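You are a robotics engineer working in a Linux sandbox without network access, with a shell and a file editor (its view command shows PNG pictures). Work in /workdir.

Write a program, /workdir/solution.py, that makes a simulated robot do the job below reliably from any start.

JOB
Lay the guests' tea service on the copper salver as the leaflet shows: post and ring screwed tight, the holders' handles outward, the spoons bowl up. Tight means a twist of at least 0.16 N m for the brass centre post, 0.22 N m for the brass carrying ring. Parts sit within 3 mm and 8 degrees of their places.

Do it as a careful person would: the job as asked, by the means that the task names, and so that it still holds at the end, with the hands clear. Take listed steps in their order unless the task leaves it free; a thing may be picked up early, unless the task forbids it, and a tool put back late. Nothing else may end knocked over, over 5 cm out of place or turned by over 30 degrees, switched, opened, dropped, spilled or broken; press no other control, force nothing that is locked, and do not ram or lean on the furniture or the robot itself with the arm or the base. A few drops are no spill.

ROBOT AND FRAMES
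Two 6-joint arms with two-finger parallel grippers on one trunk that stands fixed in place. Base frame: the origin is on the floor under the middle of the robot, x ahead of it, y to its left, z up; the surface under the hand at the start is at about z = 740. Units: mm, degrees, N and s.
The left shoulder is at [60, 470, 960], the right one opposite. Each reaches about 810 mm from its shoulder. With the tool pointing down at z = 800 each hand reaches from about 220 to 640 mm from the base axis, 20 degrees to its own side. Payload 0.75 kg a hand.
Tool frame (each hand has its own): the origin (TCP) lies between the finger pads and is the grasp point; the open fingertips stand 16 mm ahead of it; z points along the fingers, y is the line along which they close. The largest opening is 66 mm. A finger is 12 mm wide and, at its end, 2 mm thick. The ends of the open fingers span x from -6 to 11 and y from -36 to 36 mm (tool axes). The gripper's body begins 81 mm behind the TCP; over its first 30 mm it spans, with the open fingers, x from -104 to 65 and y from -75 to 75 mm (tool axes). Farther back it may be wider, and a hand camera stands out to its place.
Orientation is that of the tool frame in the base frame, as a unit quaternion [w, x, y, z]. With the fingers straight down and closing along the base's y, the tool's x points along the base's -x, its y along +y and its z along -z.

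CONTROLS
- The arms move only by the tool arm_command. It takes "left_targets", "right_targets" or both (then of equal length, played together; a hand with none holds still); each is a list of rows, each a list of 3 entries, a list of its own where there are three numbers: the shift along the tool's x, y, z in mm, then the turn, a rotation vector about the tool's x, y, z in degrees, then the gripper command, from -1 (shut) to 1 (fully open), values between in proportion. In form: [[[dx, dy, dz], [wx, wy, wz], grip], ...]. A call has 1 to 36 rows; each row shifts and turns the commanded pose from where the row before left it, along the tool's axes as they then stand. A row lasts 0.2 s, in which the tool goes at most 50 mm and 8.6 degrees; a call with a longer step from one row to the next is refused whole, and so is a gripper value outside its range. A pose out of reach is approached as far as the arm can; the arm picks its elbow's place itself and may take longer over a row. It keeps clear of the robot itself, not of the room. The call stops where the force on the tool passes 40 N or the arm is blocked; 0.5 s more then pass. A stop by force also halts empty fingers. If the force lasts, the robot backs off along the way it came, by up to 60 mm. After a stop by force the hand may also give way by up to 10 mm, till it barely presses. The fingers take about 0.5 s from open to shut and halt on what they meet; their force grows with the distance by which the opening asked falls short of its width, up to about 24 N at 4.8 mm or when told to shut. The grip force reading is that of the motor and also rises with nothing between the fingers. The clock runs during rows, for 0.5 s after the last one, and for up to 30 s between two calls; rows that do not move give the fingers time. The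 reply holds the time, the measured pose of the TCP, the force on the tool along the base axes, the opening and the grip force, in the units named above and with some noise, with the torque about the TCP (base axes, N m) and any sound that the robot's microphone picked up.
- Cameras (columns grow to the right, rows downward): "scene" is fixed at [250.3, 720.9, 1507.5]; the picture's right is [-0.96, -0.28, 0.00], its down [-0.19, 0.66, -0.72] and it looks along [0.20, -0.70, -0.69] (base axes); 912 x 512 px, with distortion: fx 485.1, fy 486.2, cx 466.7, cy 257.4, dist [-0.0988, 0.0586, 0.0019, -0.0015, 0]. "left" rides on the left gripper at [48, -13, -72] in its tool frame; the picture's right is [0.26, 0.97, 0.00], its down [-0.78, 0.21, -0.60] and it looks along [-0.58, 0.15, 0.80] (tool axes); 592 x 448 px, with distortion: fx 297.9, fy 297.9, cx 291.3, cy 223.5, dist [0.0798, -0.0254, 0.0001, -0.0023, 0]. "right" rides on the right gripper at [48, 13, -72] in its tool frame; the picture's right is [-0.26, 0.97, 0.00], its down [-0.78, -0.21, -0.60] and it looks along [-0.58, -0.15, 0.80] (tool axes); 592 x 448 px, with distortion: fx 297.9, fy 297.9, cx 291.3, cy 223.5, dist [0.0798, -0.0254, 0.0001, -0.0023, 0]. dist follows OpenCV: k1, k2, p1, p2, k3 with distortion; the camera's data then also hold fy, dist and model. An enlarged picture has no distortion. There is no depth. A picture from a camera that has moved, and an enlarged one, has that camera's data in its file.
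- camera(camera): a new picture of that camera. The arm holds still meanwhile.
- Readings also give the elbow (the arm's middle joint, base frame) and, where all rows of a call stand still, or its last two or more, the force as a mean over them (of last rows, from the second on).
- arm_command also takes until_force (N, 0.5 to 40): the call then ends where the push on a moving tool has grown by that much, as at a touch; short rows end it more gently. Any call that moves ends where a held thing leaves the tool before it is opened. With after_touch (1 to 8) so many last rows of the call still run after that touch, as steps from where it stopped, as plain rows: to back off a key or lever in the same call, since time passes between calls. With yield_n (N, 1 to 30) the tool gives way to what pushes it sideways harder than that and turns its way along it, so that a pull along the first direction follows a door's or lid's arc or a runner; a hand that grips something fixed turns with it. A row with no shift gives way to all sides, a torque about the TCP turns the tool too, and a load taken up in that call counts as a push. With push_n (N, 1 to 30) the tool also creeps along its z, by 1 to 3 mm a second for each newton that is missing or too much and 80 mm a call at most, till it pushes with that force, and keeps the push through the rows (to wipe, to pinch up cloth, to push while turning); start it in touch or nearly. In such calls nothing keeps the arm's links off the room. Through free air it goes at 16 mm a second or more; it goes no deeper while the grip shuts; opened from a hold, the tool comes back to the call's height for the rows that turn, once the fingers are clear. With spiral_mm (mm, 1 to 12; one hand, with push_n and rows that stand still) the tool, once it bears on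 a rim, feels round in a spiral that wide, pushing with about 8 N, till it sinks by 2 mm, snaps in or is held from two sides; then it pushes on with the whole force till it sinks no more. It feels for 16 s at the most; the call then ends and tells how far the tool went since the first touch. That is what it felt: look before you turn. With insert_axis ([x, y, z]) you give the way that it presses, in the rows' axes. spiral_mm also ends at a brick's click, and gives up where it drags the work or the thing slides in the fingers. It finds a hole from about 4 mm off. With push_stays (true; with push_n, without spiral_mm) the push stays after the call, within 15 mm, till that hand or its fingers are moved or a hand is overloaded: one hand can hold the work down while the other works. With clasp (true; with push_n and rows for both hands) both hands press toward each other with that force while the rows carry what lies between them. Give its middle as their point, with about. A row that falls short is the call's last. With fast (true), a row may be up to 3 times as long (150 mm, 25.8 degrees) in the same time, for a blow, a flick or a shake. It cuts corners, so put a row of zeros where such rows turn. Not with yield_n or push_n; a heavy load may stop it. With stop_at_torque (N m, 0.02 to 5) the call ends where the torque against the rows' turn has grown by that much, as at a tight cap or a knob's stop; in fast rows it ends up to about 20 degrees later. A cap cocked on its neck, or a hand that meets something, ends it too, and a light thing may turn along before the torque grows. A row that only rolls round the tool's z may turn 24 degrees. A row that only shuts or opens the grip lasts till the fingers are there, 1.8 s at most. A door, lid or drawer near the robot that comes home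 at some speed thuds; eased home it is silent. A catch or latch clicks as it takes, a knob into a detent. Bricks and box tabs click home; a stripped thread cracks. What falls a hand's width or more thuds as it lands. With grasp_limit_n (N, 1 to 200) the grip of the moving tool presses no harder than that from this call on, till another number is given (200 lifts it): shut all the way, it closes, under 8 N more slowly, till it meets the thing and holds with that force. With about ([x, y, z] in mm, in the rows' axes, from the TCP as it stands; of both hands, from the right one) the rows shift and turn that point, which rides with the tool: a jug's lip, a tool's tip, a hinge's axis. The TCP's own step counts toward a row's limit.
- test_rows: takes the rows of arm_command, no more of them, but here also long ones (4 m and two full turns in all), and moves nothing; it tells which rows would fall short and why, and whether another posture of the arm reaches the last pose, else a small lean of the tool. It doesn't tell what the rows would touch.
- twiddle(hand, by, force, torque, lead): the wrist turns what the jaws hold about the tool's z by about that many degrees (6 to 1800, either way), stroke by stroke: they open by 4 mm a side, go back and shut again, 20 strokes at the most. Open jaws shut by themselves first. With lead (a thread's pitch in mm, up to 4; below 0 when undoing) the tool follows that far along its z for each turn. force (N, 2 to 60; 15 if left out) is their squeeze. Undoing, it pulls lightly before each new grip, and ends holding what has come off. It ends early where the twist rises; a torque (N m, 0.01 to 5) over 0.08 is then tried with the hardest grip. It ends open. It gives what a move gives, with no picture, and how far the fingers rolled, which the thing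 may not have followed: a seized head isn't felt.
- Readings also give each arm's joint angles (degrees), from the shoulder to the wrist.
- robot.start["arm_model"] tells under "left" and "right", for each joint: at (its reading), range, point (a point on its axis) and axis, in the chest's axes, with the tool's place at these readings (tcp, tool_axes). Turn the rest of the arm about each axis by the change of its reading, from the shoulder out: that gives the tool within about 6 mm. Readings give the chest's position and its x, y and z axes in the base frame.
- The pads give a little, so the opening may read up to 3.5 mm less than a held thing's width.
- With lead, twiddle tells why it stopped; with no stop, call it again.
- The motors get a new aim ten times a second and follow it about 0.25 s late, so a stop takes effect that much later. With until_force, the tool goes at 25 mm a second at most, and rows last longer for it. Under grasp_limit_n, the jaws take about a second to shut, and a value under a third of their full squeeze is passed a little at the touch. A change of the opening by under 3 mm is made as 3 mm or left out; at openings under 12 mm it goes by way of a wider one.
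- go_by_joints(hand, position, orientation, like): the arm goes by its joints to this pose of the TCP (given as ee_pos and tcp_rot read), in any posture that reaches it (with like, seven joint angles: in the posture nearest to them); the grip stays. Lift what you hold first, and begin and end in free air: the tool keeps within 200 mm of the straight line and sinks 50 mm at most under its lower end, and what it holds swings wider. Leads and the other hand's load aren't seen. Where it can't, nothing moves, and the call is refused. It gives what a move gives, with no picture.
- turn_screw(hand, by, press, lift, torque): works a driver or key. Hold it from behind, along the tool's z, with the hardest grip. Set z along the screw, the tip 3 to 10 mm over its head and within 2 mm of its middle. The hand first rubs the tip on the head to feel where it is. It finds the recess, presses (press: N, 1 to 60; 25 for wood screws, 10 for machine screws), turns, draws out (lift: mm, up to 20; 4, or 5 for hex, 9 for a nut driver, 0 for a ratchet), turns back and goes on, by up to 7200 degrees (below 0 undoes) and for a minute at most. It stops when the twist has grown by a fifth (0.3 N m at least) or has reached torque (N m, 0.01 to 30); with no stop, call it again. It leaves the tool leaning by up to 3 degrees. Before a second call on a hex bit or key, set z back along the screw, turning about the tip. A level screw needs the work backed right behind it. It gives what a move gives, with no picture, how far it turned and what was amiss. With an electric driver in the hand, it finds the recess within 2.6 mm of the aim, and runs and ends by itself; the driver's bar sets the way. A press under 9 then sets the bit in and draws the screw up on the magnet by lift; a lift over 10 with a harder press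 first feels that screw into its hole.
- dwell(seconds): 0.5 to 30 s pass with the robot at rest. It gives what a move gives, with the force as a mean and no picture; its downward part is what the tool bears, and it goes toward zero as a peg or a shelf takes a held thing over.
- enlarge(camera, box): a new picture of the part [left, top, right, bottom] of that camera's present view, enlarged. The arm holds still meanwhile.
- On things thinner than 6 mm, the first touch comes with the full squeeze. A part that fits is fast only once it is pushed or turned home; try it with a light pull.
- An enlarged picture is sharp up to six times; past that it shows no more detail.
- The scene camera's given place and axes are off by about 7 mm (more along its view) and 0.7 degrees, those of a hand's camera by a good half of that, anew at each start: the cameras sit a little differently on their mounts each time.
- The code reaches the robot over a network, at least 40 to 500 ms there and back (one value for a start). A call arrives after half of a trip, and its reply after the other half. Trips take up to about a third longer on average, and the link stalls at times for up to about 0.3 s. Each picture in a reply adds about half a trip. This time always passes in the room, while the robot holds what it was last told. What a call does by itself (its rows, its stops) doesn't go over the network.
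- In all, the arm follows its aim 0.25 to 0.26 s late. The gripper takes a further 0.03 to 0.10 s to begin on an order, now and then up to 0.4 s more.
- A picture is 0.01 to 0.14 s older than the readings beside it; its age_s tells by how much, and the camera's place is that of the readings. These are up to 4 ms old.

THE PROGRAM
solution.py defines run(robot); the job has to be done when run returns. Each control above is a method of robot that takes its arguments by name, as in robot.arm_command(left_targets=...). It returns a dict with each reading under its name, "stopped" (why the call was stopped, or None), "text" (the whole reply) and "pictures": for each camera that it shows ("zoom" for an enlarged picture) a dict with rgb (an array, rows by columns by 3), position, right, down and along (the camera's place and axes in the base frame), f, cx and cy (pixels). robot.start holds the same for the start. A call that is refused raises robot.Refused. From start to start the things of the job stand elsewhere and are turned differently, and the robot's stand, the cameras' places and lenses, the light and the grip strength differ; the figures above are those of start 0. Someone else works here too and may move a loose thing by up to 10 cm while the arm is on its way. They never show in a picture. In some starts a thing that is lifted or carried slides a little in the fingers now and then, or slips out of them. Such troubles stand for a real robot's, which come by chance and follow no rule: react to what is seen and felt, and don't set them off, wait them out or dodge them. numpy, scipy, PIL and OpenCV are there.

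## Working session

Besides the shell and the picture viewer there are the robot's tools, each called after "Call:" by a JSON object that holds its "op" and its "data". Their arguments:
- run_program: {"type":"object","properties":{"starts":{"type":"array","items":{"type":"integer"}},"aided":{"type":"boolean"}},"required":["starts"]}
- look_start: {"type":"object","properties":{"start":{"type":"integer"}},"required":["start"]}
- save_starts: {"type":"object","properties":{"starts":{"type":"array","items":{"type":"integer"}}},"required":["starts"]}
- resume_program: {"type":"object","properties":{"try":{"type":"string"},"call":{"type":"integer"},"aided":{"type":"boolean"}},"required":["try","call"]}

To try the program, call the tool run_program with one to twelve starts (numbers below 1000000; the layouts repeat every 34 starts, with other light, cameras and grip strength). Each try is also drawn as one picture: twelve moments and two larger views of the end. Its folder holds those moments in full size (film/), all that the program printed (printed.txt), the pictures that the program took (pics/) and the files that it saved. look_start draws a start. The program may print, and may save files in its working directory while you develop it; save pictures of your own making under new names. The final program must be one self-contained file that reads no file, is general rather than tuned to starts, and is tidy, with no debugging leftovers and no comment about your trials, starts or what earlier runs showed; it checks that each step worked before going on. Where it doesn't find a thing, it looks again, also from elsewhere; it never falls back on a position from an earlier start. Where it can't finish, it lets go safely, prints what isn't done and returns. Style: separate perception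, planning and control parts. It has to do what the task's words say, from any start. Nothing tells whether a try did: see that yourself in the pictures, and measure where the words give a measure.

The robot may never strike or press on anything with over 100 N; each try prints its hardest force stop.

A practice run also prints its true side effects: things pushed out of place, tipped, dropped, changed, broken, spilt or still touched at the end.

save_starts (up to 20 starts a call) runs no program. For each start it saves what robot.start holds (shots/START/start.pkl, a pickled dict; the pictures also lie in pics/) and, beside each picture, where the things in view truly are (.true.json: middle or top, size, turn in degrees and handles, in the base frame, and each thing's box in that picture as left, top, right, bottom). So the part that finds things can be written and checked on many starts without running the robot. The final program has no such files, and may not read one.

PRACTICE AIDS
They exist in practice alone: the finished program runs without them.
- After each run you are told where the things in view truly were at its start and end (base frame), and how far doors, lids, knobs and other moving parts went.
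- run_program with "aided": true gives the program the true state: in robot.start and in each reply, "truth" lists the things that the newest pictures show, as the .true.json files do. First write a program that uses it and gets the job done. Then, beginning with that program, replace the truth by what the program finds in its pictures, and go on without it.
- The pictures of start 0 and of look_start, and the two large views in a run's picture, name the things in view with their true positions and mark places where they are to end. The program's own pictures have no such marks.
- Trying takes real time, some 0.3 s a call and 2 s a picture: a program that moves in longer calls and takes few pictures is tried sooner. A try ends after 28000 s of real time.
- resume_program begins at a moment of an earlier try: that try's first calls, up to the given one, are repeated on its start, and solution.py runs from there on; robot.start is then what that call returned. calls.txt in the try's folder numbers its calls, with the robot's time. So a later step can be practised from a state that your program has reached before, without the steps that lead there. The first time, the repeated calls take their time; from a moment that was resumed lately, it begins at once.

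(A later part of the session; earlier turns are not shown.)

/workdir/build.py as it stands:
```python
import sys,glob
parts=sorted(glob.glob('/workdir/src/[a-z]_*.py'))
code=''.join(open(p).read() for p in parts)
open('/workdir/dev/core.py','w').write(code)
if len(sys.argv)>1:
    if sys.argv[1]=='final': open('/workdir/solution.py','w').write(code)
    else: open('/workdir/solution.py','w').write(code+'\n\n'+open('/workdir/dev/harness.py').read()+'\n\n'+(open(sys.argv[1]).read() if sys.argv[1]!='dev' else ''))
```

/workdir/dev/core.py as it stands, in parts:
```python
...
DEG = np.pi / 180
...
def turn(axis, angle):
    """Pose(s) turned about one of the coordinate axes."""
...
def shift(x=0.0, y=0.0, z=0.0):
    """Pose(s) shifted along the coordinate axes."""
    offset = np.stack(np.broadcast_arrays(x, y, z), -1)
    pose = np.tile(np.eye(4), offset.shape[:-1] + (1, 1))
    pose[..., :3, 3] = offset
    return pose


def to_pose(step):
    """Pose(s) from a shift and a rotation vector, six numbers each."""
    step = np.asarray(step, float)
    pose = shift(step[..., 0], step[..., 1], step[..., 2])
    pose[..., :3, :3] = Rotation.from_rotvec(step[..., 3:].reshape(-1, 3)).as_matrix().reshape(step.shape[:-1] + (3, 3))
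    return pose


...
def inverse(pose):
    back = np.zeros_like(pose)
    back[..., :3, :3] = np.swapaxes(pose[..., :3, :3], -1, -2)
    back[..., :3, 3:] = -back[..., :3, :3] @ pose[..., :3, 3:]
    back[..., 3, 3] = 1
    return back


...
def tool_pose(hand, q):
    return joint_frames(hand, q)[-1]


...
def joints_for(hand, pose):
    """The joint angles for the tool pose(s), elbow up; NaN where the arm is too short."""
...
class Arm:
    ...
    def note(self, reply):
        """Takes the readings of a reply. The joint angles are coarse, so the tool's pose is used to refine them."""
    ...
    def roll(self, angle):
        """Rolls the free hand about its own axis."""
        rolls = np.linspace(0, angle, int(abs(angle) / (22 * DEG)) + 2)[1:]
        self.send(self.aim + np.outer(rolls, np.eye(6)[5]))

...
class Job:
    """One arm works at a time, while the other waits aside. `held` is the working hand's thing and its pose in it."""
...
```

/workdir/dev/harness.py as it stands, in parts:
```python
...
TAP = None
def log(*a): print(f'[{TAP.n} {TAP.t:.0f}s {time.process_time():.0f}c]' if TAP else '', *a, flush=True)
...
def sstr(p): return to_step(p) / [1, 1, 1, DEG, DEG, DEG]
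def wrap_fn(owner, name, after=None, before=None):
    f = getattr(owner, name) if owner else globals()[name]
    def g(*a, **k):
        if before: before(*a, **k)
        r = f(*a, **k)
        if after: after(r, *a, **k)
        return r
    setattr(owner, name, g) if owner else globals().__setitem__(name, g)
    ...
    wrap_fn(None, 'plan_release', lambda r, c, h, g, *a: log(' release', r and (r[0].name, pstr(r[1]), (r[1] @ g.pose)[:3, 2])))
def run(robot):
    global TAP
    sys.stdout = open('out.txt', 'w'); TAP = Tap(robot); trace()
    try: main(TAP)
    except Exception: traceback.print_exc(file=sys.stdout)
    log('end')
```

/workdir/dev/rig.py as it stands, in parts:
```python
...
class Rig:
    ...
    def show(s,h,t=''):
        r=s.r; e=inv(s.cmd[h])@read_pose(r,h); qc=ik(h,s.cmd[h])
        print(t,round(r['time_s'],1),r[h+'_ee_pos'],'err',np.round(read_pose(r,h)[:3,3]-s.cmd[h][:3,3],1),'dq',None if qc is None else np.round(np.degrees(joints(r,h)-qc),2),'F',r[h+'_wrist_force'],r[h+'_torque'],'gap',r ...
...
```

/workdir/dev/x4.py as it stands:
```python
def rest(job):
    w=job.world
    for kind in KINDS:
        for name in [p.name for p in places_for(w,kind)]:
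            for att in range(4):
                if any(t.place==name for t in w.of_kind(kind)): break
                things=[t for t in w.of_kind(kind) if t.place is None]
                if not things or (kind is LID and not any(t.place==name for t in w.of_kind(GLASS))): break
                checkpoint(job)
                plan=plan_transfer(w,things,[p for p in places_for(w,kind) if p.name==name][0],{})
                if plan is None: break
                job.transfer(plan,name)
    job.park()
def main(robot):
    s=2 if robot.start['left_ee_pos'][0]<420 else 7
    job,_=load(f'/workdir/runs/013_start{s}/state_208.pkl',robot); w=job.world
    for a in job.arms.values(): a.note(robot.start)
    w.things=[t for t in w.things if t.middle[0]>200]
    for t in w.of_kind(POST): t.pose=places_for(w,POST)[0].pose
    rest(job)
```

Call:
{"op": "resume_program", "data": {"try": "013_start2", "call": 208}}

```text
start 2: the program ran to its end; ended at 489 s after 15 calls; force stops 0; side effects: none; picture: runs/016_start2/film.png
truly, at the start (base frame, mm): copper service salver middle [385.0, 120.0, 774.0], turned -90.0 degrees; copper sugar dish middle [253.0, -77.0, 769.0], turned -4.0 degrees; copper glass holder middle [266.0, 327.0, 774.0], turned 90.0 degrees; blue-rimmed tea glass middle [226.0, 560.0, 765.0], turned -168.0 degrees; copper glass lid middle [246.0, -224.0, 770.0], turned -69.0 degrees; guest spoon middle [527.0, -15.0, 804.0], turned -90.0 degrees; copper glass holder middle [352.0, 327.0, 774.0], turned 90.0 degrees; blue-rimmed tea glass middle [352.0, 435.0, 795.0], turned -90.0 degrees; copper glass lid middle [356.0, -266.0, 761.0], turned 2.0 degrees; guest spoon middle [527.0, -57.0, 804.0], turned -90.0 degrees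; copper glass holder middle [438.0, 327.0, 774.0], turned 90.0 degrees; blue-rimmed tea glass middle [438.0, 435.0, 795.0], turned -90.0 degrees; copper glass lid middle [347.0, -193.0, 770.0], turned -88.0 degrees; guest spoon middle [527.0, -99.0, 804.0], turned -90.0 degrees; copper glass holder middle [524.0, 327.0, 774.0], turned 90.0 degrees; blue-rimmed tea glass middle [524.0, 435.0, 795.0], turned -90.0 degrees
truly, at the end (base frame, mm): copper service salver middle [387.0, 117.0, 774.0], turned -90.0 degrees; copper sugar dish middle [251.0, -78.0, 769.0], turned -6.0 degrees; copper glass holder middle [266.0, 326.0, 774.0], turned 90.0 degrees; blue-rimmed tea glass middle [226.0, 560.0, 765.0], turned -168.0 degrees; copper glass lid middle [246.0, -224.0, 770.0], turned -69.0 degrees; guest spoon middle [527.0, -15.0, 804.0], turned -90.0 degrees; copper glass holder middle [352.0, 326.0, 774.0], turned 90.0 degrees; blue-rimmed tea glass middle [352.0, 435.0, 795.0], turned -90.0 degrees; copper glass lid middle [356.0, -267.0, 761.0], turned 2.0 degrees; guest spoon middle [527.0, -57.0, 804.0], turned -90.0 degrees; copper glass holder middle [438.0, 326.0, 774.0], turned 90.0 degrees; blue-rimmed tea glass middle [438.0, 435.0, 795.0], turned -90.0 degrees; copper glass lid middle [347.0, -193.0, 770.0], turned -88.0 degrees; guest spoon middle [527.0, -99.0, 804.0], turned -90.0 degrees; copper glass holder middle [524.0, 326.0, 774.0], turned 90.0 degrees; blue-rimmed tea glass middle [524.0, 435.0, 795.0], turned -90.0 degrees
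```

```bash
cd /workdir; cut -c1-260 runs/016_start2/out.txt
```

```text
[0 0s 1c] checkpoint 0
[0 0s 1c] plan ('dish', '[253.2 -76.7 750.7] t0.6 y0', 'left', np.float64(0.1), None)
[0 0s 1c]  grip (np.int64(9), 'w', array(18), array([254.89, -79.63, 785.62]), array([-0.01,  0.01, -1.  ]))
[3 473s 2c]  locate left True mat [385.04 119.35   0.13   0.79  -3.41  -0.05] trim [-0.01  0.16  0.1   0.   -0.05 -0.01] tool [256. -81. 824.]
[3 473s 2c]   refine dish [253.3 -79.  751.9] t0.4 y3 moved [ 0.1 -2.3  1.2] sup 0.71 [[297.0, 411.0]]
[3 473s 2c]  grip (np.int64(9), 'w', array(18), array([254.98, -81.33, 786.91]), array([-0.  , -0.01, -1.  ]))
[4 475s 2c]    slide 70.0 err [ 0.66  0.54 -4.93] [-0.26  0.52  0.2 ] F [-1.7, 4.8, -0.8] mid [ 0.1  -1.64  0.55 -0.06 -0.67  0.02] play [0.3  0.81 0.44 0.06 0.35 0.44]
[5 476s 2c]    slide 70.0 err [ 0.69 -0.15  0.94] [-0.12 -0.01  0.22] F [-2.5, 7.1, -0.1] mid [ 0.09 -1.65  0.59 -0.06 -0.71  0.02] play [0.3  0.85 0.6  0.06 0.46 0.44]
[5 476s 2c]    settle 0 err [ 0.69 -0.15  0.94] play [0.3  0.85 0.6  0.06 0.46 0.44]
[6 478s 2c]    slide 22.0 err [-0.67 -0.16 -3.52] [-0.19  0.37  0.45] F [-0.5, -0.3, -0.1] mid [ 0.1  -1.73  0.64 -0.06 -0.79  0.02] play [0.27 0.67 0.8  0.06 0.5  0.44]
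[14 488s 2c]    settle 8 err [  4.42 -14.21  14.49] play [0.27 1.39 0.8  0.06 0.5  0.44]
[15 489s 2c]    grip 0 gap 0.0 25.1
Traceback (most recent call last):
  File "solution.py", line 1967, in run
    try: main(TAP)
         ~~~~^^^^^
  File "solution.py", line 1991, in main
    rest(job)
    ~~~~^^^^^
  File "solution.py", line 1983, in rest
    job.transfer(plan,name)
    ~~~~~~~~~~~~^^^^^^^^^^^
  File "solution.py", line 1870, in transfer
    grasp = self.take(plan)
  File "solution.py", line 1774, in take
    self.check_grip(grasp)
    ~~~~~~~~~~~~~~~^^^^^^^
  File "solution.py", line 1785, in check_grip
    raise Setback(f"the {self.held[0].kind.name} isn't between the fingers")
<run_path>.Setback: the dish isn't between the fingers
[15 489s 2c] end
```

```bash
cd /workdir; python3 - <<'EOF'
p='dev/harness.py'; s=open(p).read()
s=s.replace("def run(robot):","""def trace_follow():
    st={}
    def b(arm,way,speed,pressing=False): st['q']=arm.joints; st['r']=arm.reading; st['t']=TAP.t
    def a(r,arm,way,speed,pressing=False):
        g=np.atleast_2d(way)[-1]; log('      f',round(speed),'want',(g-st['q'])/DEG,'err',(arm.joints-g)/DEG,'rd-aim',(arm.reading-arm.aim)/DEG,'play',arm.play/DEG)
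    wrap_fn(Arm,'follow',a,b)
def run(robot):""")
open(p,'w').write(s)
EOF
sed -i 's/^def main(robot):/def main(robot):\n    trace_follow()/' dev/x4.py; python3 build.py dev/x4.py
```

```text
(no output)
```

Call:
{"op": "resume_program", "data": {"try": "013_start2", "call": 208}}

```text
start 2: the program ran to its end; ended at 522 s after 41 calls; force stops 0; side effects: service dish is still touched; picture: runs/017_start2/film.png
truly, at the start (base frame, mm): copper service salver middle [385.0, 120.0, 774.0], turned -90.0 degrees; copper sugar dish middle [253.0, -77.0, 769.0], turned -4.0 degrees; copper glass holder middle [266.0, 327.0, 774.0], turned 90.0 degrees; blue-rimmed tea glass middle [226.0, 560.0, 765.0], turned -168.0 degrees; copper glass lid middle [246.0, -224.0, 770.0], turned -69.0 degrees; guest spoon middle [527.0, -15.0, 804.0], turned -90.0 degrees; copper glass holder middle [352.0, 327.0, 774.0], turned 90.0 degrees; blue-rimmed tea glass middle [352.0, 435.0, 795.0], turned -90.0 degrees; copper glass lid middle [356.0, -266.0, 761.0], turned 2.0 degrees; guest spoon middle [527.0, -57.0, 804.0], turned -90.0 degrees; copper glass holder middle [438.0, 327.0, 774.0], turned 90.0 degrees; blue-rimmed tea glass middle [438.0, 435.0, 795.0], turned -90.0 degrees; copper glass lid middle [347.0, -193.0, 770.0], turned -88.0 degrees; guest spoon middle [527.0, -99.0, 804.0], turned -90.0 degrees; copper glass holder middle [524.0, 327.0, 774.0], turned 90.0 degrees; blue-rimmed tea glass middle [524.0, 435.0, 795.0], turned -90.0 degrees
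truly, at the end (base frame, mm): copper service salver middle [387.0, 117.0, 774.0], turned -90.0 degrees; copper sugar dish middle [387.0, 118.0, 882.0], turned -23.0 degrees; copper glass holder middle [266.0, 326.0, 774.0], turned 90.0 degrees; blue-rimmed tea glass middle [226.0, 560.0, 765.0], turned -168.0 degrees; copper glass lid middle [246.0, -224.0, 770.0], turned -69.0 degrees; guest spoon middle [527.0, -15.0, 804.0], turned -90.0 degrees; copper glass holder middle [352.0, 326.0, 774.0], turned 90.0 degrees; blue-rimmed tea glass middle [352.0, 435.0, 795.0], turned -90.0 degrees; copper glass lid middle [356.0, -267.0, 761.0], turned 2.0 degrees; copper glass holder middle [438.0, 326.0, 774.0], turned 90.0 degrees; blue-rimmed tea glass middle [438.0, 435.0, 795.0], turned -90.0 degrees; copper glass lid middle [347.0, -193.0, 770.0], turned -88.0 degrees; copper glass holder middle [524.0, 326.0, 774.0], turned 90.0 degrees; blue-rimmed tea glass middle [524.0, 435.0, 795.0], turned -90.0 degrees; copper glass lid middle [524.0, -198.0, 770.0], turned -90.0 degrees; guest spoon middle [527.0, -141.0, 804.0], turned -90.0 degrees
```

```bash
cd /workdir; cut -c1-220 runs/017_start2/out.txt | grep -E ' f |slide|settle' | head -50
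```

```text
[1 471s 1c]       f 190 want [-22.98  24.04 -35.54  -0.16   6.44 -55.9 ] err [ 0.    1.27 -2.56 -0.03  1.54  0.11] rd-aim [-0.14  2.64 -2.68  0.02  1.78  0.02] play [0.2  0.81 0.15 0.06 0.08 0.36]
[2 473s 1c]       f 70 want [-0.   -0.    8.2   0.03 -8.44 -0.09] err [ 0.01  0.72 -1.99 -0.03  1.43 -0.22] rd-aim [-0.13  2.27 -2.29  0.04  1.85 -0.26] play [0.2  0.6  0.25 0.11 0.18 0.27]
[4 474s 2c]       f 70 want [-0.11 -1.04  3.94  0.   -3.95  1.42] err [ 0.12  0.86 -0.44  0.01  0.05  0.38] rd-aim [-0.02  2.45 -0.91  0.07  0.65  0.32] play [0.25 0.81 0.38 0.11 0.19 0.13]
[4 474s 2c]    slide 70.0 err [ 1.04  0.85 -6.47] [0.04 0.48 0.2 ] F [1.5, -3.2, -1.4] mid [ 0.13 -1.64  0.59 -0.06 -0.61  0.02] play [0.25 0.81 0.38 0.11 0.19 0.13]
[5 476s 2c]       f 70 want [-0.12 -0.07  1.2   0.   -1.61 -0.38] err [ 0.05  0.01 -0.61 -0.01  0.13  0.09] rd-aim [-0.08  1.65 -1.2   0.05  0.75  0.07] play [0.27 0.81 0.59 0.11 0.25 0.16]
[5 476s 2c]    slide 70.0 err [ 1.15 -1.89  3.02] [ 0.2  -0.43 -0.02] F [1.0, -5.7, 0.5] mid [ 0.13 -1.64  0.63 -0.06 -0.63  0.01] play [0.27 0.81 0.59 0.11 0.25 0.16]
[6 477s 2c]       f 22 want [0.   0.   0.46 0.   0.   0.  ] err [ 0.01  0.07 -0.84 -0.02  0.57  0.09] rd-aim [-0.12  1.71 -1.48  0.05  1.2   0.08] play [0.27 0.81 0.8  0.11 0.25 0.16]
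[7 478s 2c]       f 22 want [0.   0.32 0.   0.   0.   0.  ] err [ 0.01  0.55 -0.41  0.04  0.3   0.03] rd-aim [-0.12  2.19 -1.09  0.1   0.92  0.02] play [0.27 0.6  0.8  0.11 0.25 0.16]
[8 479s 2c]       f 22 want [ 0.   -0.37  0.    0.    0.    0.  ] err [-0.02  0.34 -0.51  0.01  0.11 -0.  ] rd-aim [-0.15  2.03 -1.19  0.07  0.73 -0.01] play [0.27 0.75 0.8  0.11 0.25 0.16]
[9 480s 2c]       f 22 want [0.   0.   0.65 0.   0.   0.  ] err [-0.    0.03 -0.61 -0.02  0.72  0.08] rd-aim [-0.13  1.75 -1.29  0.05  1.35  0.07] play [0.27 0.75 0.8  0.11 0.25 0.16]
[10 482s 2c]       f 22 want [ 0.    0.   -0.22  0.    0.    0.  ] err [ 0.02  0.06 -1.   -0.08  0.3   0.12] rd-aim [-0.11  1.77 -1.72 -0.01  0.93  0.11] play [0.27 0.75 0.59 0.11 0.25 0.16]
[11 483s 2c]       f 22 want [0.   0.   0.64 0.   0.   0.  ] err [ 0.02  0.01 -0.16 -0.01  0.47  0.08] rd-aim [-0.11  1.72 -0.93  0.06  1.1   0.07] play [0.27 0.75 0.65 0.11 0.25 0.16]
[12 484s 2c]       f 22 want [0.   0.51 0.   0.   0.   0.  ] err [-0.03  0.71 -1.   -0.01  0.79  0.11] rd-aim [-0.15  2.43 -1.78  0.06  1.42  0.1 ] play [0.27 0.54 0.65 0.11 0.25 0.16]
[13 485s 2c]       f 22 want [ 0.    0.   -0.34  0.    0.    0.  ] err [ 0.01  0.02 -1.32 -0.01  0.53  0.01] rd-aim [-0.12  1.79 -2.1   0.06  1.16  0.01] play [0.27 0.54 0.46 0.11 0.25 0.16]
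[13 485s 2c]    settle 8 err [ 1.35 -2.71  4.13] play [0.27 0.54 0.46 0.11 0.25 0.16]
[14 488s 2c]       f 22 want [-0.04 -0.73  6.13  0.   -6.31 -0.61] err [ 0.02  0.51 -0.45 -0.01  0.19 -0.02] rd-aim [-0.12  2.26 -1.3   0.05  0.81 -0.03] play [0.3  0.75 0.55 0.11 0.29 0.15]
[14 488s 2c]    slide 22.0 err [ 0.15  0.17 -2.93] [ 0.18  0.28 -0.16] F [3.0, -7.3, -1.2] mid [ 0.13 -1.81  1.01 -0.06 -0.69  0.01] play [0.3  0.75 0.55 0.11 0.29 0.15]
[15 489s 2c]       f 22 want [ 0.   -0.41  0.    0.    0.    0.  ] err [ 0.01  0.39 -0.61  0.01  0.41  0.12] rd-aim [-0.12  2.19 -1.62  0.07  1.11  0.11] play [0.3  0.8  0.55 0.11 0.29 0.15]
[16 490s 2c]       f 22 want [ 0.   -0.16  0.    0.    0.    0.  ] err [ 0.02  0.19 -0.48 -0.    0.41  0.09] rd-aim [-0.11  2.04 -1.49  0.06  1.1   0.08] play [0.3  0.88 0.55 0.11 0.29 0.15]
[17 491s 2c]       f 22 want [0.  0.  0.4 0.  0.  0. ] err [ 0.02  0.02 -0.81 -0.09  0.88  0.09] rd-aim [-0.1   1.88 -1.82 -0.03  1.57  0.08] play [0.3  0.88 0.76 0.11 0.29 0.15]
[18 493s 2c]       f 22 want [0.   0.52 0.   0.   0.   0.  ] err [ 0.02  0.7  -0.93  0.04  0.81  0.22] rd-aim [-0.11  2.56 -1.98  0.1   1.5   0.21] play [0.3  0.67 0.76 0.11 0.29 0.15]
[19 494s 2c]       f 22 want [ 0.   -0.23  0.    0.    0.    0.  ] err [-0.01  0.25 -0.28 -0.03  0.31  0.08] rd-aim [-0.14  2.15 -1.34  0.04  1.01  0.07] play [0.3  0.72 0.76 0.11 0.29 0.15]
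[20 495s 2c]       f 22 want [ 0.    0.   -0.28  0.    0.    0.  ] err [ 0.02  0.02 -0.33  0.    0.08  0.01] rd-aim [-0.11  1.95 -1.38  0.06  0.77 -0.  ] play [0.3  0.72 0.62 0.11 0.29 0.15]
[21 496s 2c]       f 22 want [0.   0.   0.24 0.   0.   0.  ] err [-0.01 -0.   -0.21  0.11  0.44 -0.11] rd-aim [-0.13  1.92 -1.29  0.17  1.13 -0.12] play [0.3  0.72 0.71 0.11 0.29 0.15]
[22 498s 2c]       f 22 want [0.   0.22 0.   0.   0.   0.  ] err [-0.01 -0.05 -0.23 -0.02  0.28  0.  ] rd-aim [-0.14  1.88 -1.33  0.05  0.98 -0.01] play [0.3  0.74 0.71 0.11 0.29 0.15]
[22 498s 2c]    settle 8 err [0.36 1.41 0.09] play [0.3  0.74 0.71 0.11 0.29 0.15]
[24 500s 2c]       f 70 want [ 0.   -0.89 -0.56  0.    1.44  0.  ] err [ 0.    0.67  0.06  0.01 -0.01  0.2 ] rd-aim [-0.13  2.59 -1.04  0.07  0.68  0.19] play [0.3  0.95 0.74 0.11 0.29 0.15]
[24 500s 2c]    slide 70.0 err [-0.68  2.03 -7.09] [-0.12  0.71  0.21] F [3.9, -10.9, -2.7] mid [ 0.13 -1.97  1.1  -0.06 -0.69  0.01] play [0.3  0.95 0.74 0.11 0.29 0.15]
[26 503s 2c]       f 190 want [  0.   -13.17  -5.33  -0.    11.2   -0.03] err [ 0.06  0.5  -0.68 -0.02  0.35 -0.2 ] rd-aim [-0.07  2.47 -1.78  0.04  1.04 -0.22] play [0.3  1.05 0.64 0.11 0.22 0.07]
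[27 506s 2c]       f 190 want [ 22.1  -23.47  41.34   1.77 -12.5   50.21] err [ 0.2  -0.75  1.26  0.11 -0.47 -0.3 ] rd-aim [ 0.07  1.4  -0.02  0.17  0.35 -0.33] play [0.26 0.95 0.54 0.07 0.13 0.13]
[28 507s 2c]       f 70 want [-0.2   1.47  1.07 -0.09 -2.57  0.21] err [-0.09 -0.41  1.22 -0.   -0.32  0.01] rd-aim [-0.15  1.56  0.12  0.09  0.33 -0.13] play [0.22 1.13 0.36 0.07 0.07 0.14]
[30 509s 3c]       f 22 want [ 0.19  0.19  0.19  0.   -1.81  0.  ] err [ 0.    0.13  0.73  0.01 -0.18 -0.01] rd-aim [-0.06  2.06 -0.28  0.09  0.4  -0.14] play [0.22 1.07 0.14 0.07 0.07 0.14]
[31 510s 3c]       f 22 want [ 0.    0.   -0.58  0.    0.    0.  ] err [ 0.   -0.01  0.56  0.   -0.    0.  ] rd-aim [-0.06  1.93 -0.41  0.08  0.55 -0.13] play [0.22 1.07 0.19 0.07 0.07 0.14]
[32 511s 3c]       f 22 want [ 0.    0.   -0.56  0.    0.    0.  ] err [ 0.01 -0.02  0.55 -0.02 -0.01  0.  ] rd-aim [-0.06  1.92 -0.37  0.06  0.54 -0.13] play [0.22 1.07 0.24 0.07 0.07 0.14]
[33 512s 3c]       f 22 want [ 0.    0.   -0.54  0.    0.    0.  ] err [-0.    0.01  0.52  0.02 -0.02 -0.  ] rd-aim [-0.07  1.96 -0.35  0.1   0.54 -0.14] play [0.22 1.07 0.29 0.07 0.07 0.14]
[34 514s 3c]       f 22 want [ 0.    0.   -0.51  0.    0.    0.  ] err [-0.01 -0.01  0.32 -0.    0.21  0.  ] rd-aim [-0.07  1.94 -0.51  0.08  0.76 -0.13] play [0.22 1.07 0.43 0.07 0.07 0.14]
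[35 515s 3c]       f 22 want [ 0.    0.   -0.51  0.    0.    0.  ] err [ 0.   -0.04  0.51  0.   -0.12  0.  ] rd-aim [-0.06  1.9  -0.29  0.08  0.43 -0.13] play [0.22 1.07 0.48 0.07 0.07 0.14]
[36 516s 3c]       f 22 want [ 0.    0.   -0.41  0.    0.    0.  ] err [ 0.   -0.04  0.42 -0.02 -0.07 -0.11] rd-aim [-0.06  1.9  -0.34  0.06  0.48 -0.25] play [0.22 1.07 0.53 0.07 0.07 0.14]
[37 517s 3c]       f 22 want [ 0.    0.   -0.35  0.    0.    0.  ] err [ 0.    0.01  0.33  0.03 -0.13 -0.  ] rd-aim [-0.06  1.95 -0.39  0.11  0.42 -0.14] play [0.22 1.07 0.58 0.07 0.07 0.14]
[38 518s 3c]       f 22 want [ 0.    0.   -0.21  0.    0.    0.  ] err [-0.01 -0.    0.34  0.11 -0.17  0.02] rd-aim [-0.08  1.94 -0.36  0.19  0.38 -0.11] play [0.22 1.07 0.72 0.07 0.07 0.14]
[38 518s 3c]    settle 8 err [0.23 0.43 4.67] play [0.22 1.07 0.72 0.07 0.07 0.14]
[39 519s 3c]       f 22 want [0.   1.26 0.   0.   0.   0.  ] err [ 0.01 -0.16  0.28 -0.02 -0.22 -0.01] rd-aim [-0.06  0.71 -0.39  0.06  0.33 -0.15] play [0.22 1.07 0.72 0.07 0.07 0.14]
[40 520s 3c]       f 22 want [-0.05  1.69 -0.84  0.    0.    0.  ] err [-0.02 -0.16  0.39  0.09 -0.19 -0.01] rd-aim [ 0.12  0.72  0.45  0.17  0.37 -0.15] play [0.22 1.07 0.72 0.07 0.07 0.14]
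[40 520s 3c]    slide 22.0 err [-0.62  0.99 -0.58] [0.56 1.16 0.1 ] F [-3.9, 5.7, -0.6] mid [ 0.06 -1.94  0.66 -0.08 -0.55  0.13] play [0.22 1.07 0.72 0.07 0.07 0.14]
[41 522s 3c]       f 22 want [-0.01 -0.16  2.24  0.   -3.33  0.  ] err [ 0.06 -0.76  0.33 -0.03  0.14 -0.01] rd-aim [-0.01  2.26 -1.05  0.05  0.77 -0.15] play [0.22 1.07 0.72 0.07 0.07 0.14]
[41 522s 3c]    slide 22.0 err [-0.51  1.16  4.7 ] [-0.4  -0.02  0.09] F [6.1, -7.2, -1.1] mid [ 0.06 -1.94  0.66 -0.08 -0.55  0.13] play [0.22 1.07 0.72 0.07 0.07 0.14]
```

```bash
cd /workdir; cat > dev/x5.py <<'EOF'
def main(robot):
    job=Job(robot); arm=job.arms['left']; job.arm=arm
    T=shift(330,-40,900)@turn(Z,-50*DEG)@turn(Y,np.pi); q=joints_for('left',T); log(q/DEG)
    def goto():
        arm.note(robot.go_by_joints(hand='left',position=T[:3,3].tolist(),orientation=np.roll(Rotation.from_matrix(T[:3,:3]).as_quat(),1).tolist()))
    def cmd(rows): arm.note(robot.arm_command(left_targets=[[list(map(float,r[:3])),list(map(float,r[3:])),1] for r in rows]))
    def probe(tag):
        d=np.array([8.,6,-14,0,0,0]); cmd([d,d,-d,-d,0*d]); log(tag,(arm.reading-q)/DEG,sstr(inverse(T)@tool_pose('left',arm.reading)))
    goto()
    for i in range(4): probe('rep')
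    for i in range(3):
        for k in range(2): cmd([np.zeros(6)]*36)
        probe('zero')
    goto(); probe('anch')
    for i in range(2): cmd([[0,0,0,0,0,.04]]*36); probe('roll.04')
    goto(); probe('anch')
    for i in range(2): cmd([[.04,0,0,0,0,0]]*36); probe('x.04')
    goto(); probe('anch')
    for i in range(4): cmd([[10,0,0,0,0,0],[-10,0,0,0,0,0]]*18); probe('alt')
    goto(); probe('anch')
    for i in range(4):
        P=[np.eye(4)]+[to_pose(np.r_[8*np.sin(a),6*np.sin(2*a),5*np.sin(3*a),.03*np.sin(a),.04*np.sin(2*a),.2*np.sin(a)]) for a in np.linspace(0,2*np.pi,37)[1:]]; P=np.array(P)
        cmd(sstr(inverse(P[:-1])@P[1:])); probe('loop')
    for i in range(3): goto(); probe('anch')
EOF
python3 build.py dev/x5.py
```

```text
(no output)
```

Call:
{"op": "resume_program", "data": {"try": "013_start2", "call": 1}}

```text
start 2: the program ran to its end; ended at 188 s after 52 calls; force stops 0; side effects: none; picture: runs/018_start2/film.png
truly, at the start (base frame, mm): copper service salver middle [385.0, 120.0, 774.0], turned -90.0 degrees; copper sugar dish middle [253.0, -77.0, 769.0], turned -4.0 degrees; copper glass holder middle [266.0, 327.0, 774.0], turned 90.0 degrees; blue-rimmed tea glass middle [226.0, 560.0, 765.0], turned -168.0 degrees; copper glass lid middle [246.0, -224.0, 770.0], turned -69.0 degrees; guest spoon middle [527.0, -15.0, 804.0], turned -90.0 degrees; copper glass holder middle [352.0, 327.0, 774.0], turned 90.0 degrees; blue-rimmed tea glass middle [352.0, 435.0, 795.0], turned -90.0 degrees; copper glass lid middle [356.0, -266.0, 761.0], turned 2.0 degrees; guest spoon middle [527.0, -57.0, 804.0], turned -90.0 degrees; copper glass holder middle [438.0, 327.0, 774.0], turned 90.0 degrees; blue-rimmed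 tea glass middle [438.0, 435.0, 795.0], turned -90.0 degrees; copper glass lid middle [347.0, -193.0, 770.0], turned -88.0 degrees; guest spoon middle [527.0, -99.0, 804.0], turned -90.0 degrees; copper glass holder middle [524.0, 327.0, 774.0], turned 90.0 degrees; blue-rimmed tea glass middle [524.0, 435.0, 795.0], turned -90.0 degrees
truly, at the end (base frame, mm): copper service salver middle [385.0, 120.0, 774.0], turned -90.0 degrees; copper sugar dish middle [253.0, -77.0, 769.0], turned -4.0 degrees; copper glass holder middle [266.0, 327.0, 774.0], turned 90.0 degrees; blue-rimmed tea glass middle [226.0, 560.0, 765.0], turned -168.0 degrees; copper glass lid middle [246.0, -224.0, 770.0], turned -69.0 degrees; guest spoon middle [527.0, -15.0, 804.0], turned -90.0 degrees; copper glass holder middle [352.0, 327.0, 774.0], turned 90.0 degrees; blue-rimmed tea glass middle [352.0, 435.0, 795.0], turned -90.0 degrees; copper glass lid middle [356.0, -266.0, 761.0], turned 2.0 degrees; guest spoon middle [527.0, -57.0, 804.0], turned -90.0 degrees; copper glass holder middle [438.0, 327.0, 774.0], turned 90.0 degrees; blue-rimmed tea glass middle [438.0, 435.0, 795.0], turned -90.0 degrees; copper glass lid middle [347.0, -193.0, 770.0], turned -88.0 degrees; guest spoon middle [527.0, -99.0, 804.0], turned -90.0 degrees; copper glass holder middle [524.0, 327.0, 774.0], turned 90.0 degrees; blue-rimmed tea glass middle [524.0, 435.0, 795.0], turned -90.0 degrees
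```

```bash
cd /workdir; cut -c1-220 runs/018_start2/out.txt
```

```text
[0 0s 0c] [-62.1   53.79  34.19   0.    92.01 -12.1 ]
[2 4s 0c] rep [ 0.1   0.71  0.39 -0.    0.06 -0.1 ] [ 2.07  1.42  9.17 -0.24  1.14 -0.2 ]
[3 6s 0c] rep [ 0.07  0.5   0.78  0.01 -0.06 -0.1 ] [ 2.76  1.36  9.08 -0.26  1.19 -0.18]
[4 7s 0c] rep [ 0.09  0.62  0.41  0.01  0.16 -0.1 ] [ 2.4   1.43  8.42 -0.26  1.17 -0.19]
[5 9s 0c] rep [ 0.11  0.84 -0.    0.01  0.33 -0.02] [ 1.8   1.59  8.39 -0.25  1.14 -0.13]
[8 26s 0c] zero [ 0.09  0.44  0.62  0.01  0.17 -0.1 ] [ 2.88  1.62  7.63 -0.27  1.2  -0.19]
[11 43s 0c] zero [ 0.11  0.45  0.71  0.1   0.05 -0.09] [ 2.67  2.09  8.18 -0.35  1.16 -0.21]
[14 60s 0c] zero [ 0.12  0.52  0.72  0.1  -0.02 -0.01] [ 2.54  2.12  8.97 -0.35  1.17 -0.14]
[16 62s 0c] anch [0.1  0.59 0.59 0.1  0.07 0.11] [ 2.54  1.97  9.01 -0.36  1.2   0.01]
[18 72s 0c] roll.04 [0.14 0.63 0.59 0.03 0.04 1.6 ] [ 2.47  2.05  9.42 -0.28  1.23  1.46]
[20 81s 0c] roll.04 [ 0.29  0.5   0.68 -0.02  0.06  3.08] [ 2.4   3.43  8.59 -0.21  1.22  2.79]
[22 83s 0c] anch [ 0.28  0.1   1.51 -0.02 -0.41  0.49] [ 3.14  3.47  8.91 -0.22  1.19  0.21]
[24 93s 0c] x.04 [ 0.25  0.25  1.23 -0.08 -0.22  0.48] [ 3.11  2.95  8.92 -0.17  1.25  0.23]
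[26 102s 0c] x.04 [ 0.22  0.44  0.91 -0.08 -0.14  0.4 ] [ 2.6   2.53  9.12 -0.17  1.2   0.18]
[28 104s 0c] anch [ 0.18  0.43  0.92 -0.09 -0.13  0.39] [ 2.73  2.09  9.12 -0.16  1.21  0.21]
[30 114s 0c] alt [ 0.23  0.18  1.39 -0.09 -0.32  0.48] [ 3.29  2.75  9.04 -0.17  1.25  0.25]
[32 123s 0c] alt [ 0.11  0.52  0.59 -0.08  0.05  0.3 ] [ 2.52  1.38  8.35 -0.16  1.16  0.19]
[34 132s 1c] alt [ 0.22  0.28  1.08 -0.09 -0.14  0.4 ] [ 2.98  2.53  8.43 -0.16  1.21  0.18]
[36 142s 1c] alt [ 0.23  0.26  1.33 -0.09 -0.32  0.4 ] [ 3.16  2.74  9.51 -0.17  1.26  0.17]
[38 144s 1c] anch [ 0.27  0.44  0.9  -0.09 -0.15  0.41] [ 2.43  2.93  9.11 -0.15  1.18  0.14]
[40 153s 1c] loop [ 0.08  0.27  1.08  0.3  -0.12  0.11] [ 3.05  2.55  8.36 -0.55  1.14  0.02]
[42 163s 1c] loop [ 0.23  0.01  1.82  0.23 -0.71  0.19] [ 2.98  3.82  9.59 -0.45  1.05 -0.04]
[44 172s 1c] loop [ 0.23  0.28  0.97  0.21 -0.15  0.3 ] [ 2.34  3.56  7.81 -0.43  1.02  0.07]
[46 181s 1c] loop [ 0.23 -0.31  2.19  0.31 -0.93  0.3 ] [ 3.01  4.12  8.31 -0.49  0.86  0.06]
[48 184s 1c] anch [ 0.18  0.44  0.72  0.08 -0.12  0.29] [ 1.97  2.59  8.15 -0.3   0.99  0.11]
[50 186s 1c] anch [ 0.19  0.39  0.98  0.09 -0.25  0.29] [ 2.35  2.76  8.99 -0.32  1.08  0.1 ]
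[52 188s 1c] anch [ 0.21  0.32  1.2   0.09 -0.44  0.29] [ 2.32  2.95  9.46 -0.31  1.04  0.09]
[52 188s 1c] end
```

```bash
cd /workdir; python3 - <<'EOF'
s=open('dev/x5.py').read()
s=s[:s.index("    for i in range(4): probe('rep')")]+'''    def show(tag): log(tag,(arm.reading-q)/DEG,sstr(inverse(T)@tool_pose('left',arm.reading)))
    probe('rep')
    for i in range(10): cmd([np.zeros(6)]*3); show('zero')
    for i in range(4): arm.note(robot.dwell(seconds=2)); show('dwell')
    for i in range(8): cmd([[0,0,0,0,0,1],[0,0,0,0,0,-1]]); show('roll')
    for st in (.04,.07,.14,.3):
        goto(); probe('anch')
        cmd([[st,0,0,0,0,0]]*30); probe(f'x {st} {30*st:.1f}')
        cmd([[-30*st,0,0,0,0,0]]); probe('back')
    goto()
    for i in range(10): cmd([[8,0,0,0,0,0],[-8,0,0,0,0,0],[0]*6]); show('inout')
    for i in range(10): cmd([[8,0,0,0,0,0]]+[[-1,0,0,0,0,0]]*8+[[0]*6]); show('slow')
    log(robot.last['text'])
'''
open('dev/x5.py','w').write(s)
EOF
python3 build.py dev/x5.py
```

```text
(no output)
```

Call:
{"op": "resume_program", "data": {"try": "013_start2", "call": 1}}

```text
start 2: the program ran to its end; ended at 123 s after 69 calls; force stops 0; side effects: none; picture: runs/019_start2/film.png
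truly, at the start (base frame, mm): copper service salver middle [385.0, 120.0, 774.0], turned -90.0 degrees; copper sugar dish middle [253.0, -77.0, 769.0], turned -4.0 degrees; copper glass holder middle [266.0, 327.0, 774.0], turned 90.0 degrees; blue-rimmed tea glass middle [226.0, 560.0, 765.0], turned -168.0 degrees; copper glass lid middle [246.0, -224.0, 770.0], turned -69.0 degrees; guest spoon middle [527.0, -15.0, 804.0], turned -90.0 degrees; copper glass holder middle [352.0, 327.0, 774.0], turned 90.0 degrees; blue-rimmed tea glass middle [352.0, 435.0, 795.0], turned -90.0 degrees; copper glass lid middle [356.0, -266.0, 761.0], turned 2.0 degrees; guest spoon middle [527.0, -57.0, 804.0], turned -90.0 degrees; copper glass holder middle [438.0, 327.0, 774.0], turned 90.0 degrees; blue-rimmed tea glass middle [438.0, 435.0, 795.0], turned -90.0 degrees; copper glass lid middle [347.0, -193.0, 770.0], turned -88.0 degrees; guest spoon middle [527.0, -99.0, 804.0], turned -90.0 degrees; copper glass holder middle [524.0, 327.0, 774.0], turned 90.0 degrees; blue-rimmed tea glass middle [524.0, 435.0, 795.0], turned -90.0 degrees
truly, at the end (base frame, mm): copper service salver middle [385.0, 120.0, 774.0], turned -90.0 degrees; copper sugar dish middle [253.0, -77.0, 769.0], turned -4.0 degrees; copper glass holder middle [266.0, 327.0, 774.0], turned 90.0 degrees; blue-rimmed tea glass middle [226.0, 560.0, 765.0], turned -168.0 degrees; copper glass lid middle [246.0, -224.0, 770.0], turned -69.0 degrees; guest spoon middle [527.0, -15.0, 804.0], turned -90.0 degrees; copper glass holder middle [352.0, 327.0, 774.0], turned 90.0 degrees; blue-rimmed tea glass middle [352.0, 435.0, 795.0], turned -90.0 degrees; copper glass lid middle [356.0, -266.0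, 761.0], turned 2.0 degrees; guest spoon middle [527.0, -57.0, 804.0], turned -90.0 degrees; copper glass holder middle [438.0, 327.0, 774.0], turned 90.0 degrees; blue-rimmed tea glass middle [438.0, 435.0, 795.0], turned -90.0 degrees; copper glass lid middle [347.0, -193.0, 770.0], turned -88.0 degrees; guest spoon middle [527.0, -99.0, 804.0], turned -90.0 degrees; copper glass holder middle [524.0, 327.0, 774.0], turned 90.0 degrees; blue-rimmed tea glass middle [524.0, 435.0, 795.0], turned -90.0 degrees
```

```bash
cd /workdir; cut -c1-160 runs/019_start2/out.txt
```

```text
[0 0s 0c] [-62.1   53.79  34.19   0.    92.01 -12.1 ]
[2 4s 0c] rep [ 0.1   0.71  0.39 -0.    0.06 -0.1 ] [ 2.07  1.42  9.17 -0.24  1.14 -0.2 ]
[3 5s 0c] zero [ 0.09  0.75  0.3  -0.    0.13 -0.1 ] [ 2.07  1.38  9.09 -0.24  1.16 -0.19]
[4 6s 0c] zero [ 0.09  0.77  0.26 -0.01  0.14 -0.1 ] [ 1.99  1.32  9.12 -0.24  1.15 -0.19]
[5 7s 0c] zero [ 0.09  0.8   0.19 -0.01  0.16 -0.1 ] [ 1.89  1.3   9.09 -0.24  1.14 -0.19]
[6 8s 0c] zero [ 0.09  0.81  0.19 -0.01  0.16 -0.1 ] [ 1.86  1.26  9.08 -0.23  1.13 -0.19]
[7 10s 0c] zero [ 0.08  0.85  0.12 -0.01  0.17 -0.1 ] [ 1.73  1.19  9.13 -0.23  1.11 -0.18]
[8 11s 0c] zero [ 0.08  0.85  0.12  0.    0.16 -0.1 ] [ 1.69  1.19  9.1  -0.24  1.1  -0.18]
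[9 12s 0c] zero [ 0.07  0.85  0.11  0.    0.15 -0.1 ] [ 1.66  1.14  9.1  -0.24  1.09 -0.18]
[10 13s 0c] zero [ 0.07  0.88  0.08  0.    0.16 -0.1 ] [ 1.62  1.13  9.3  -0.24  1.1  -0.18]
[11 14s 0c] zero [ 0.07  0.91  0.02  0.    0.18 -0.1 ] [ 1.52  1.11  9.27 -0.24  1.09 -0.18]
[12 16s 0c] zero [ 0.04  0.92  0.03  0.02  0.19 -0.11] [ 1.67  0.78  9.36 -0.26  1.11 -0.15]
[13 18s 0c] dwell [ 0.04  0.93  0.    0.02  0.25 -0.11] [ 1.8   0.81  9.4  -0.27  1.16 -0.15]
[14 21s 0c] dwell [ 0.03  0.98 -0.03  0.02  0.24 -0.11] [ 1.74  0.76  9.68 -0.27  1.16 -0.14]
[15 23s 0c] dwell [ 0.02  1.02 -0.09  0.01  0.26 -0.11] [ 1.69  0.67  9.82 -0.27  1.17 -0.14]
[16 26s 0c] dwell [ 0.04  1.02 -0.09  0.02  0.26 -0.11] [ 1.61  0.81  9.73 -0.27  1.15 -0.15]
[17 27s 0c] roll [ 0.04  1.03 -0.09  0.02  0.27  0.28] [ 1.69  0.84  9.86 -0.27  1.18  0.24]
[18 28s 0c] roll [ 0.04  1.03 -0.09  0.03  0.27  0.49] [ 1.7   0.83  9.94 -0.27  1.19  0.46]
[19 29s 0c] roll [ 0.03  1.04 -0.08  0.02  0.28  0.29] [ 1.77  0.81 10.04 -0.28  1.21  0.26]
[20 30s 0c] roll [ 0.03  1.05 -0.07  0.02  0.28  0.29] [ 1.78  0.81 10.12 -0.28  1.22  0.26]
[21 31s 0c] roll [ 0.03  1.02 -0.01  0.02  0.25  0.49] [ 1.88  0.83 10.24 -0.28  1.23  0.46]
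[22 32s 0c] roll [ 0.03  1.08 -0.1   0.02  0.28  0.29] [ 1.74  0.8  10.33 -0.28  1.23  0.26]
[23 32s 0c] roll [ 0.03  1.1  -0.1   0.02  0.27  0.29] [ 1.73  0.76 10.58 -0.28  1.24  0.26]
[24 34s 0c] roll [ 0.04  1.11 -0.09  0.01  0.28  0.49] [ 1.81  0.81 10.69 -0.28  1.27  0.46]
[26 36s 0c] anch [ 0.2   0.29  1.29 -0.01 -0.53  0.08] [ 2.35  2.53  9.61 -0.21  1.02 -0.12]
[28 44s 0c] x 0.04 1.2 [ 0.19  0.25  1.24 -0.01 -0.42  0.1 ] [ 2.54  2.47  9.   -0.21  1.05 -0.09]
[30 46s 0c] back [ 0.21  0.72  0.2  -0.    0.06  0.1 ] [ 1.23  2.39  8.27 -0.2   0.96 -0.1 ]
[32 49s 0c] anch [ 0.19 -0.14  2.   -0.01 -0.81  0.1 ] [ 3.32  2.61  9.05 -0.21  1.03 -0.09]
[34 57s 0c] x 0.07 2.1 [ 0.16 -1.05  3.82  0.01 -1.73  0.1 ] [ 5.4   2.86  9.41 -0.23  1.01 -0.07]
[36 59s 0c] back [ 0.13 -0.26  2.23 -0.   -0.92  0.09] [ 3.73  2.12  9.03 -0.22  1.03 -0.04]
[38 62s 0c] anch [ 0.2   0.07  1.58 -0.01 -0.55  0.1 ] [ 3.01  2.66  8.91 -0.22  1.08 -0.1 ]
[40 70s 0c] x 0.14 4.2 [ 0.12 -0.98  3.59 -0.   -1.55  0.09] [ 5.4   2.39  8.93 -0.22  1.04 -0.03]
[42 72s 0c] back [ 0.24  0.69  0.38  0.   -0.04  0.19] [ 1.38  2.77  8.9  -0.21  1.01 -0.05]
[44 74s 0c] anch [ 0.13  0.09  1.41  0.02 -0.41  0.09] [ 3.08  2.09  8.31 -0.25  1.07 -0.04]
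[46 82s 0c] x 0.3 9.0 [ 0.01 -3.52  8.4   0.02 -3.71 -0.1 ] [12.41  2.81  8.75 -0.27  1.14 -0.1 ]
[48 85s 0c] back [ 0.18  0.23  1.11  0.01 -0.23  0.1 ] [ 2.72  2.44  8.04 -0.23  1.08 -0.08]
[50 87s 0c] inout [ 0.12  0.25  1.42  0.02 -0.43 -0.02] [ 3.26  1.93  9.91 -0.28  1.21 -0.13]
[51 88s 0c] inout [ 0.11  0.21  1.5   0.03 -0.53 -0.02] [ 3.15  1.88  9.96 -0.27  1.15 -0.12]
[52 89s 0c] inout [ 0.11  0.42  0.8   0.01 -0.14 -0.02] [ 2.36  1.68  8.36 -0.24  1.05 -0.13]
[53 90s 0c] inout [ 0.12  0.48  0.69 -0.01 -0.13 -0.02] [ 2.09  1.61  8.41 -0.21  1.01 -0.13]
[54 92s 0c] inout [ 0.11  0.53  0.73  0.01 -0.2  -0.02] [ 2.06  1.65  9.16 -0.23  1.04 -0.13]
[55 93s 0c] inout [ 0.12  0.35  1.14  0.01 -0.41 -0.02] [ 2.51  1.76  9.52 -0.24  1.06 -0.13]
[56 94s 0c] inout [ 0.11  0.29  1.41  0.02 -0.51 -0.02] [ 2.99  1.87 10.24 -0.26  1.16 -0.13]
[57 95s 1c] inout [ 0.1   0.24  1.22  0.01 -0.33 -0.02] [ 2.91  1.7   8.72 -0.24  1.09 -0.12]
[58 96s 1c] inout [ 0.09  0.39  1.01  0.   -0.31 -0.02] [ 2.48  1.52  9.13 -0.23  1.06 -0.11]
[59 97s 1c] inout [ 0.09  0.39  1.02  0.   -0.3  -0.02] [ 2.56  1.5   9.22 -0.23  1.08 -0.11]
[60 100s 1c] slow [ 0.08  0.19  1.31  0.   -0.4  -0.02] [ 2.99  1.48  8.72 -0.23  1.07 -0.1 ]
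[61 102s 1c] slow [ 0.08  0.37  0.98  0.   -0.23 -0.02] [ 2.67  1.4   8.83 -0.23  1.09 -0.1 ]
[62 105s 1c] slow [ 0.07  0.23  1.32  0.   -0.42 -0.  ] [ 2.99  1.41  9.14 -0.24  1.09 -0.08]
[63 108s 1c] slow [ 0.04  0.14  1.45  0.02 -0.5  -0.11] [ 3.12  1.2   8.94 -0.25  1.06 -0.15]
[64 110s 1c] slow [ 0.03  0.08  1.58  0.02 -0.54 -0.11] [ 3.4   1.11  9.1  -0.25  1.1  -0.14]
[65 113s 1c] slow [ 0.03  0.39  0.9   0.02 -0.22 -0.09] [ 2.54  0.88  8.61 -0.24  1.04 -0.12]
[66 115s 1c] slow [ 0.02  0.01  1.7   0.02 -0.63 -0.09] [ 3.42  0.97  8.97 -0.24  1.05 -0.11]
[67 118s 1c] slow [ 0.01  0.2   1.31  0.02 -0.42 -0.09] [ 3.05  0.85  8.8  -0.24  1.06 -0.11]
[68 120s 1c] slow [ 0.01 -0.07  1.9   0.02 -0.75 -0.09] [ 3.62  0.98  9.23 -0.24  1.06 -0.11]
[69 123s 1c] slow [ 0.02  0.31  1.2   0.02 -0.43 -0.09] [ 2.8   0.86  9.38 -0.25  1.06 -0.11]
[69 123s 1c] time_s: 123.0
left_ee_pos: [328.9, -37.3, 890.6]
left_tcp_rot: [-0.007, 0.422, 0.907, 0.006]
left_wrist_force: [-5.2, 11.2, -1.2]
left_torque: [-0.14, -0.09, 0.0]
left_finger_gap: 65.9
left_grasp_force: 0.1
left_joint angles: [62.1, 54.1, 0.0, 35.4, 0.0, 91.6, 12.2]
left_elbow: [190.1, 223.8, 1088.1]
right_ee_pos: [407.5, -383.1, 1062.4]
right_tcp_rot: [0.001, -0.002, 1.0, 0.0]
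right_wrist_force: [0.7, 0.0, 0.1]
right_torque: [-0.01, -0.01, 0.02]
right_finger_gap: 65.9
right_grasp_force: 0.0
right_joint angles: [14.1, -0.3, 0.0, 89.9, -0.1, 90.3, 13.9]
right_elbow: [115.7, -456.0, 1260.1]
left joints allow a turn about the tool's z of: [180.0, -160.0]
chest position: [0.1, 0.2, 960.1]
chest axes: [[1.0, 0.0, 0.0], [0.0, 1.0, 0.0], [0.0, 0.0, 1.0]]
[69 123s 1c] end
```

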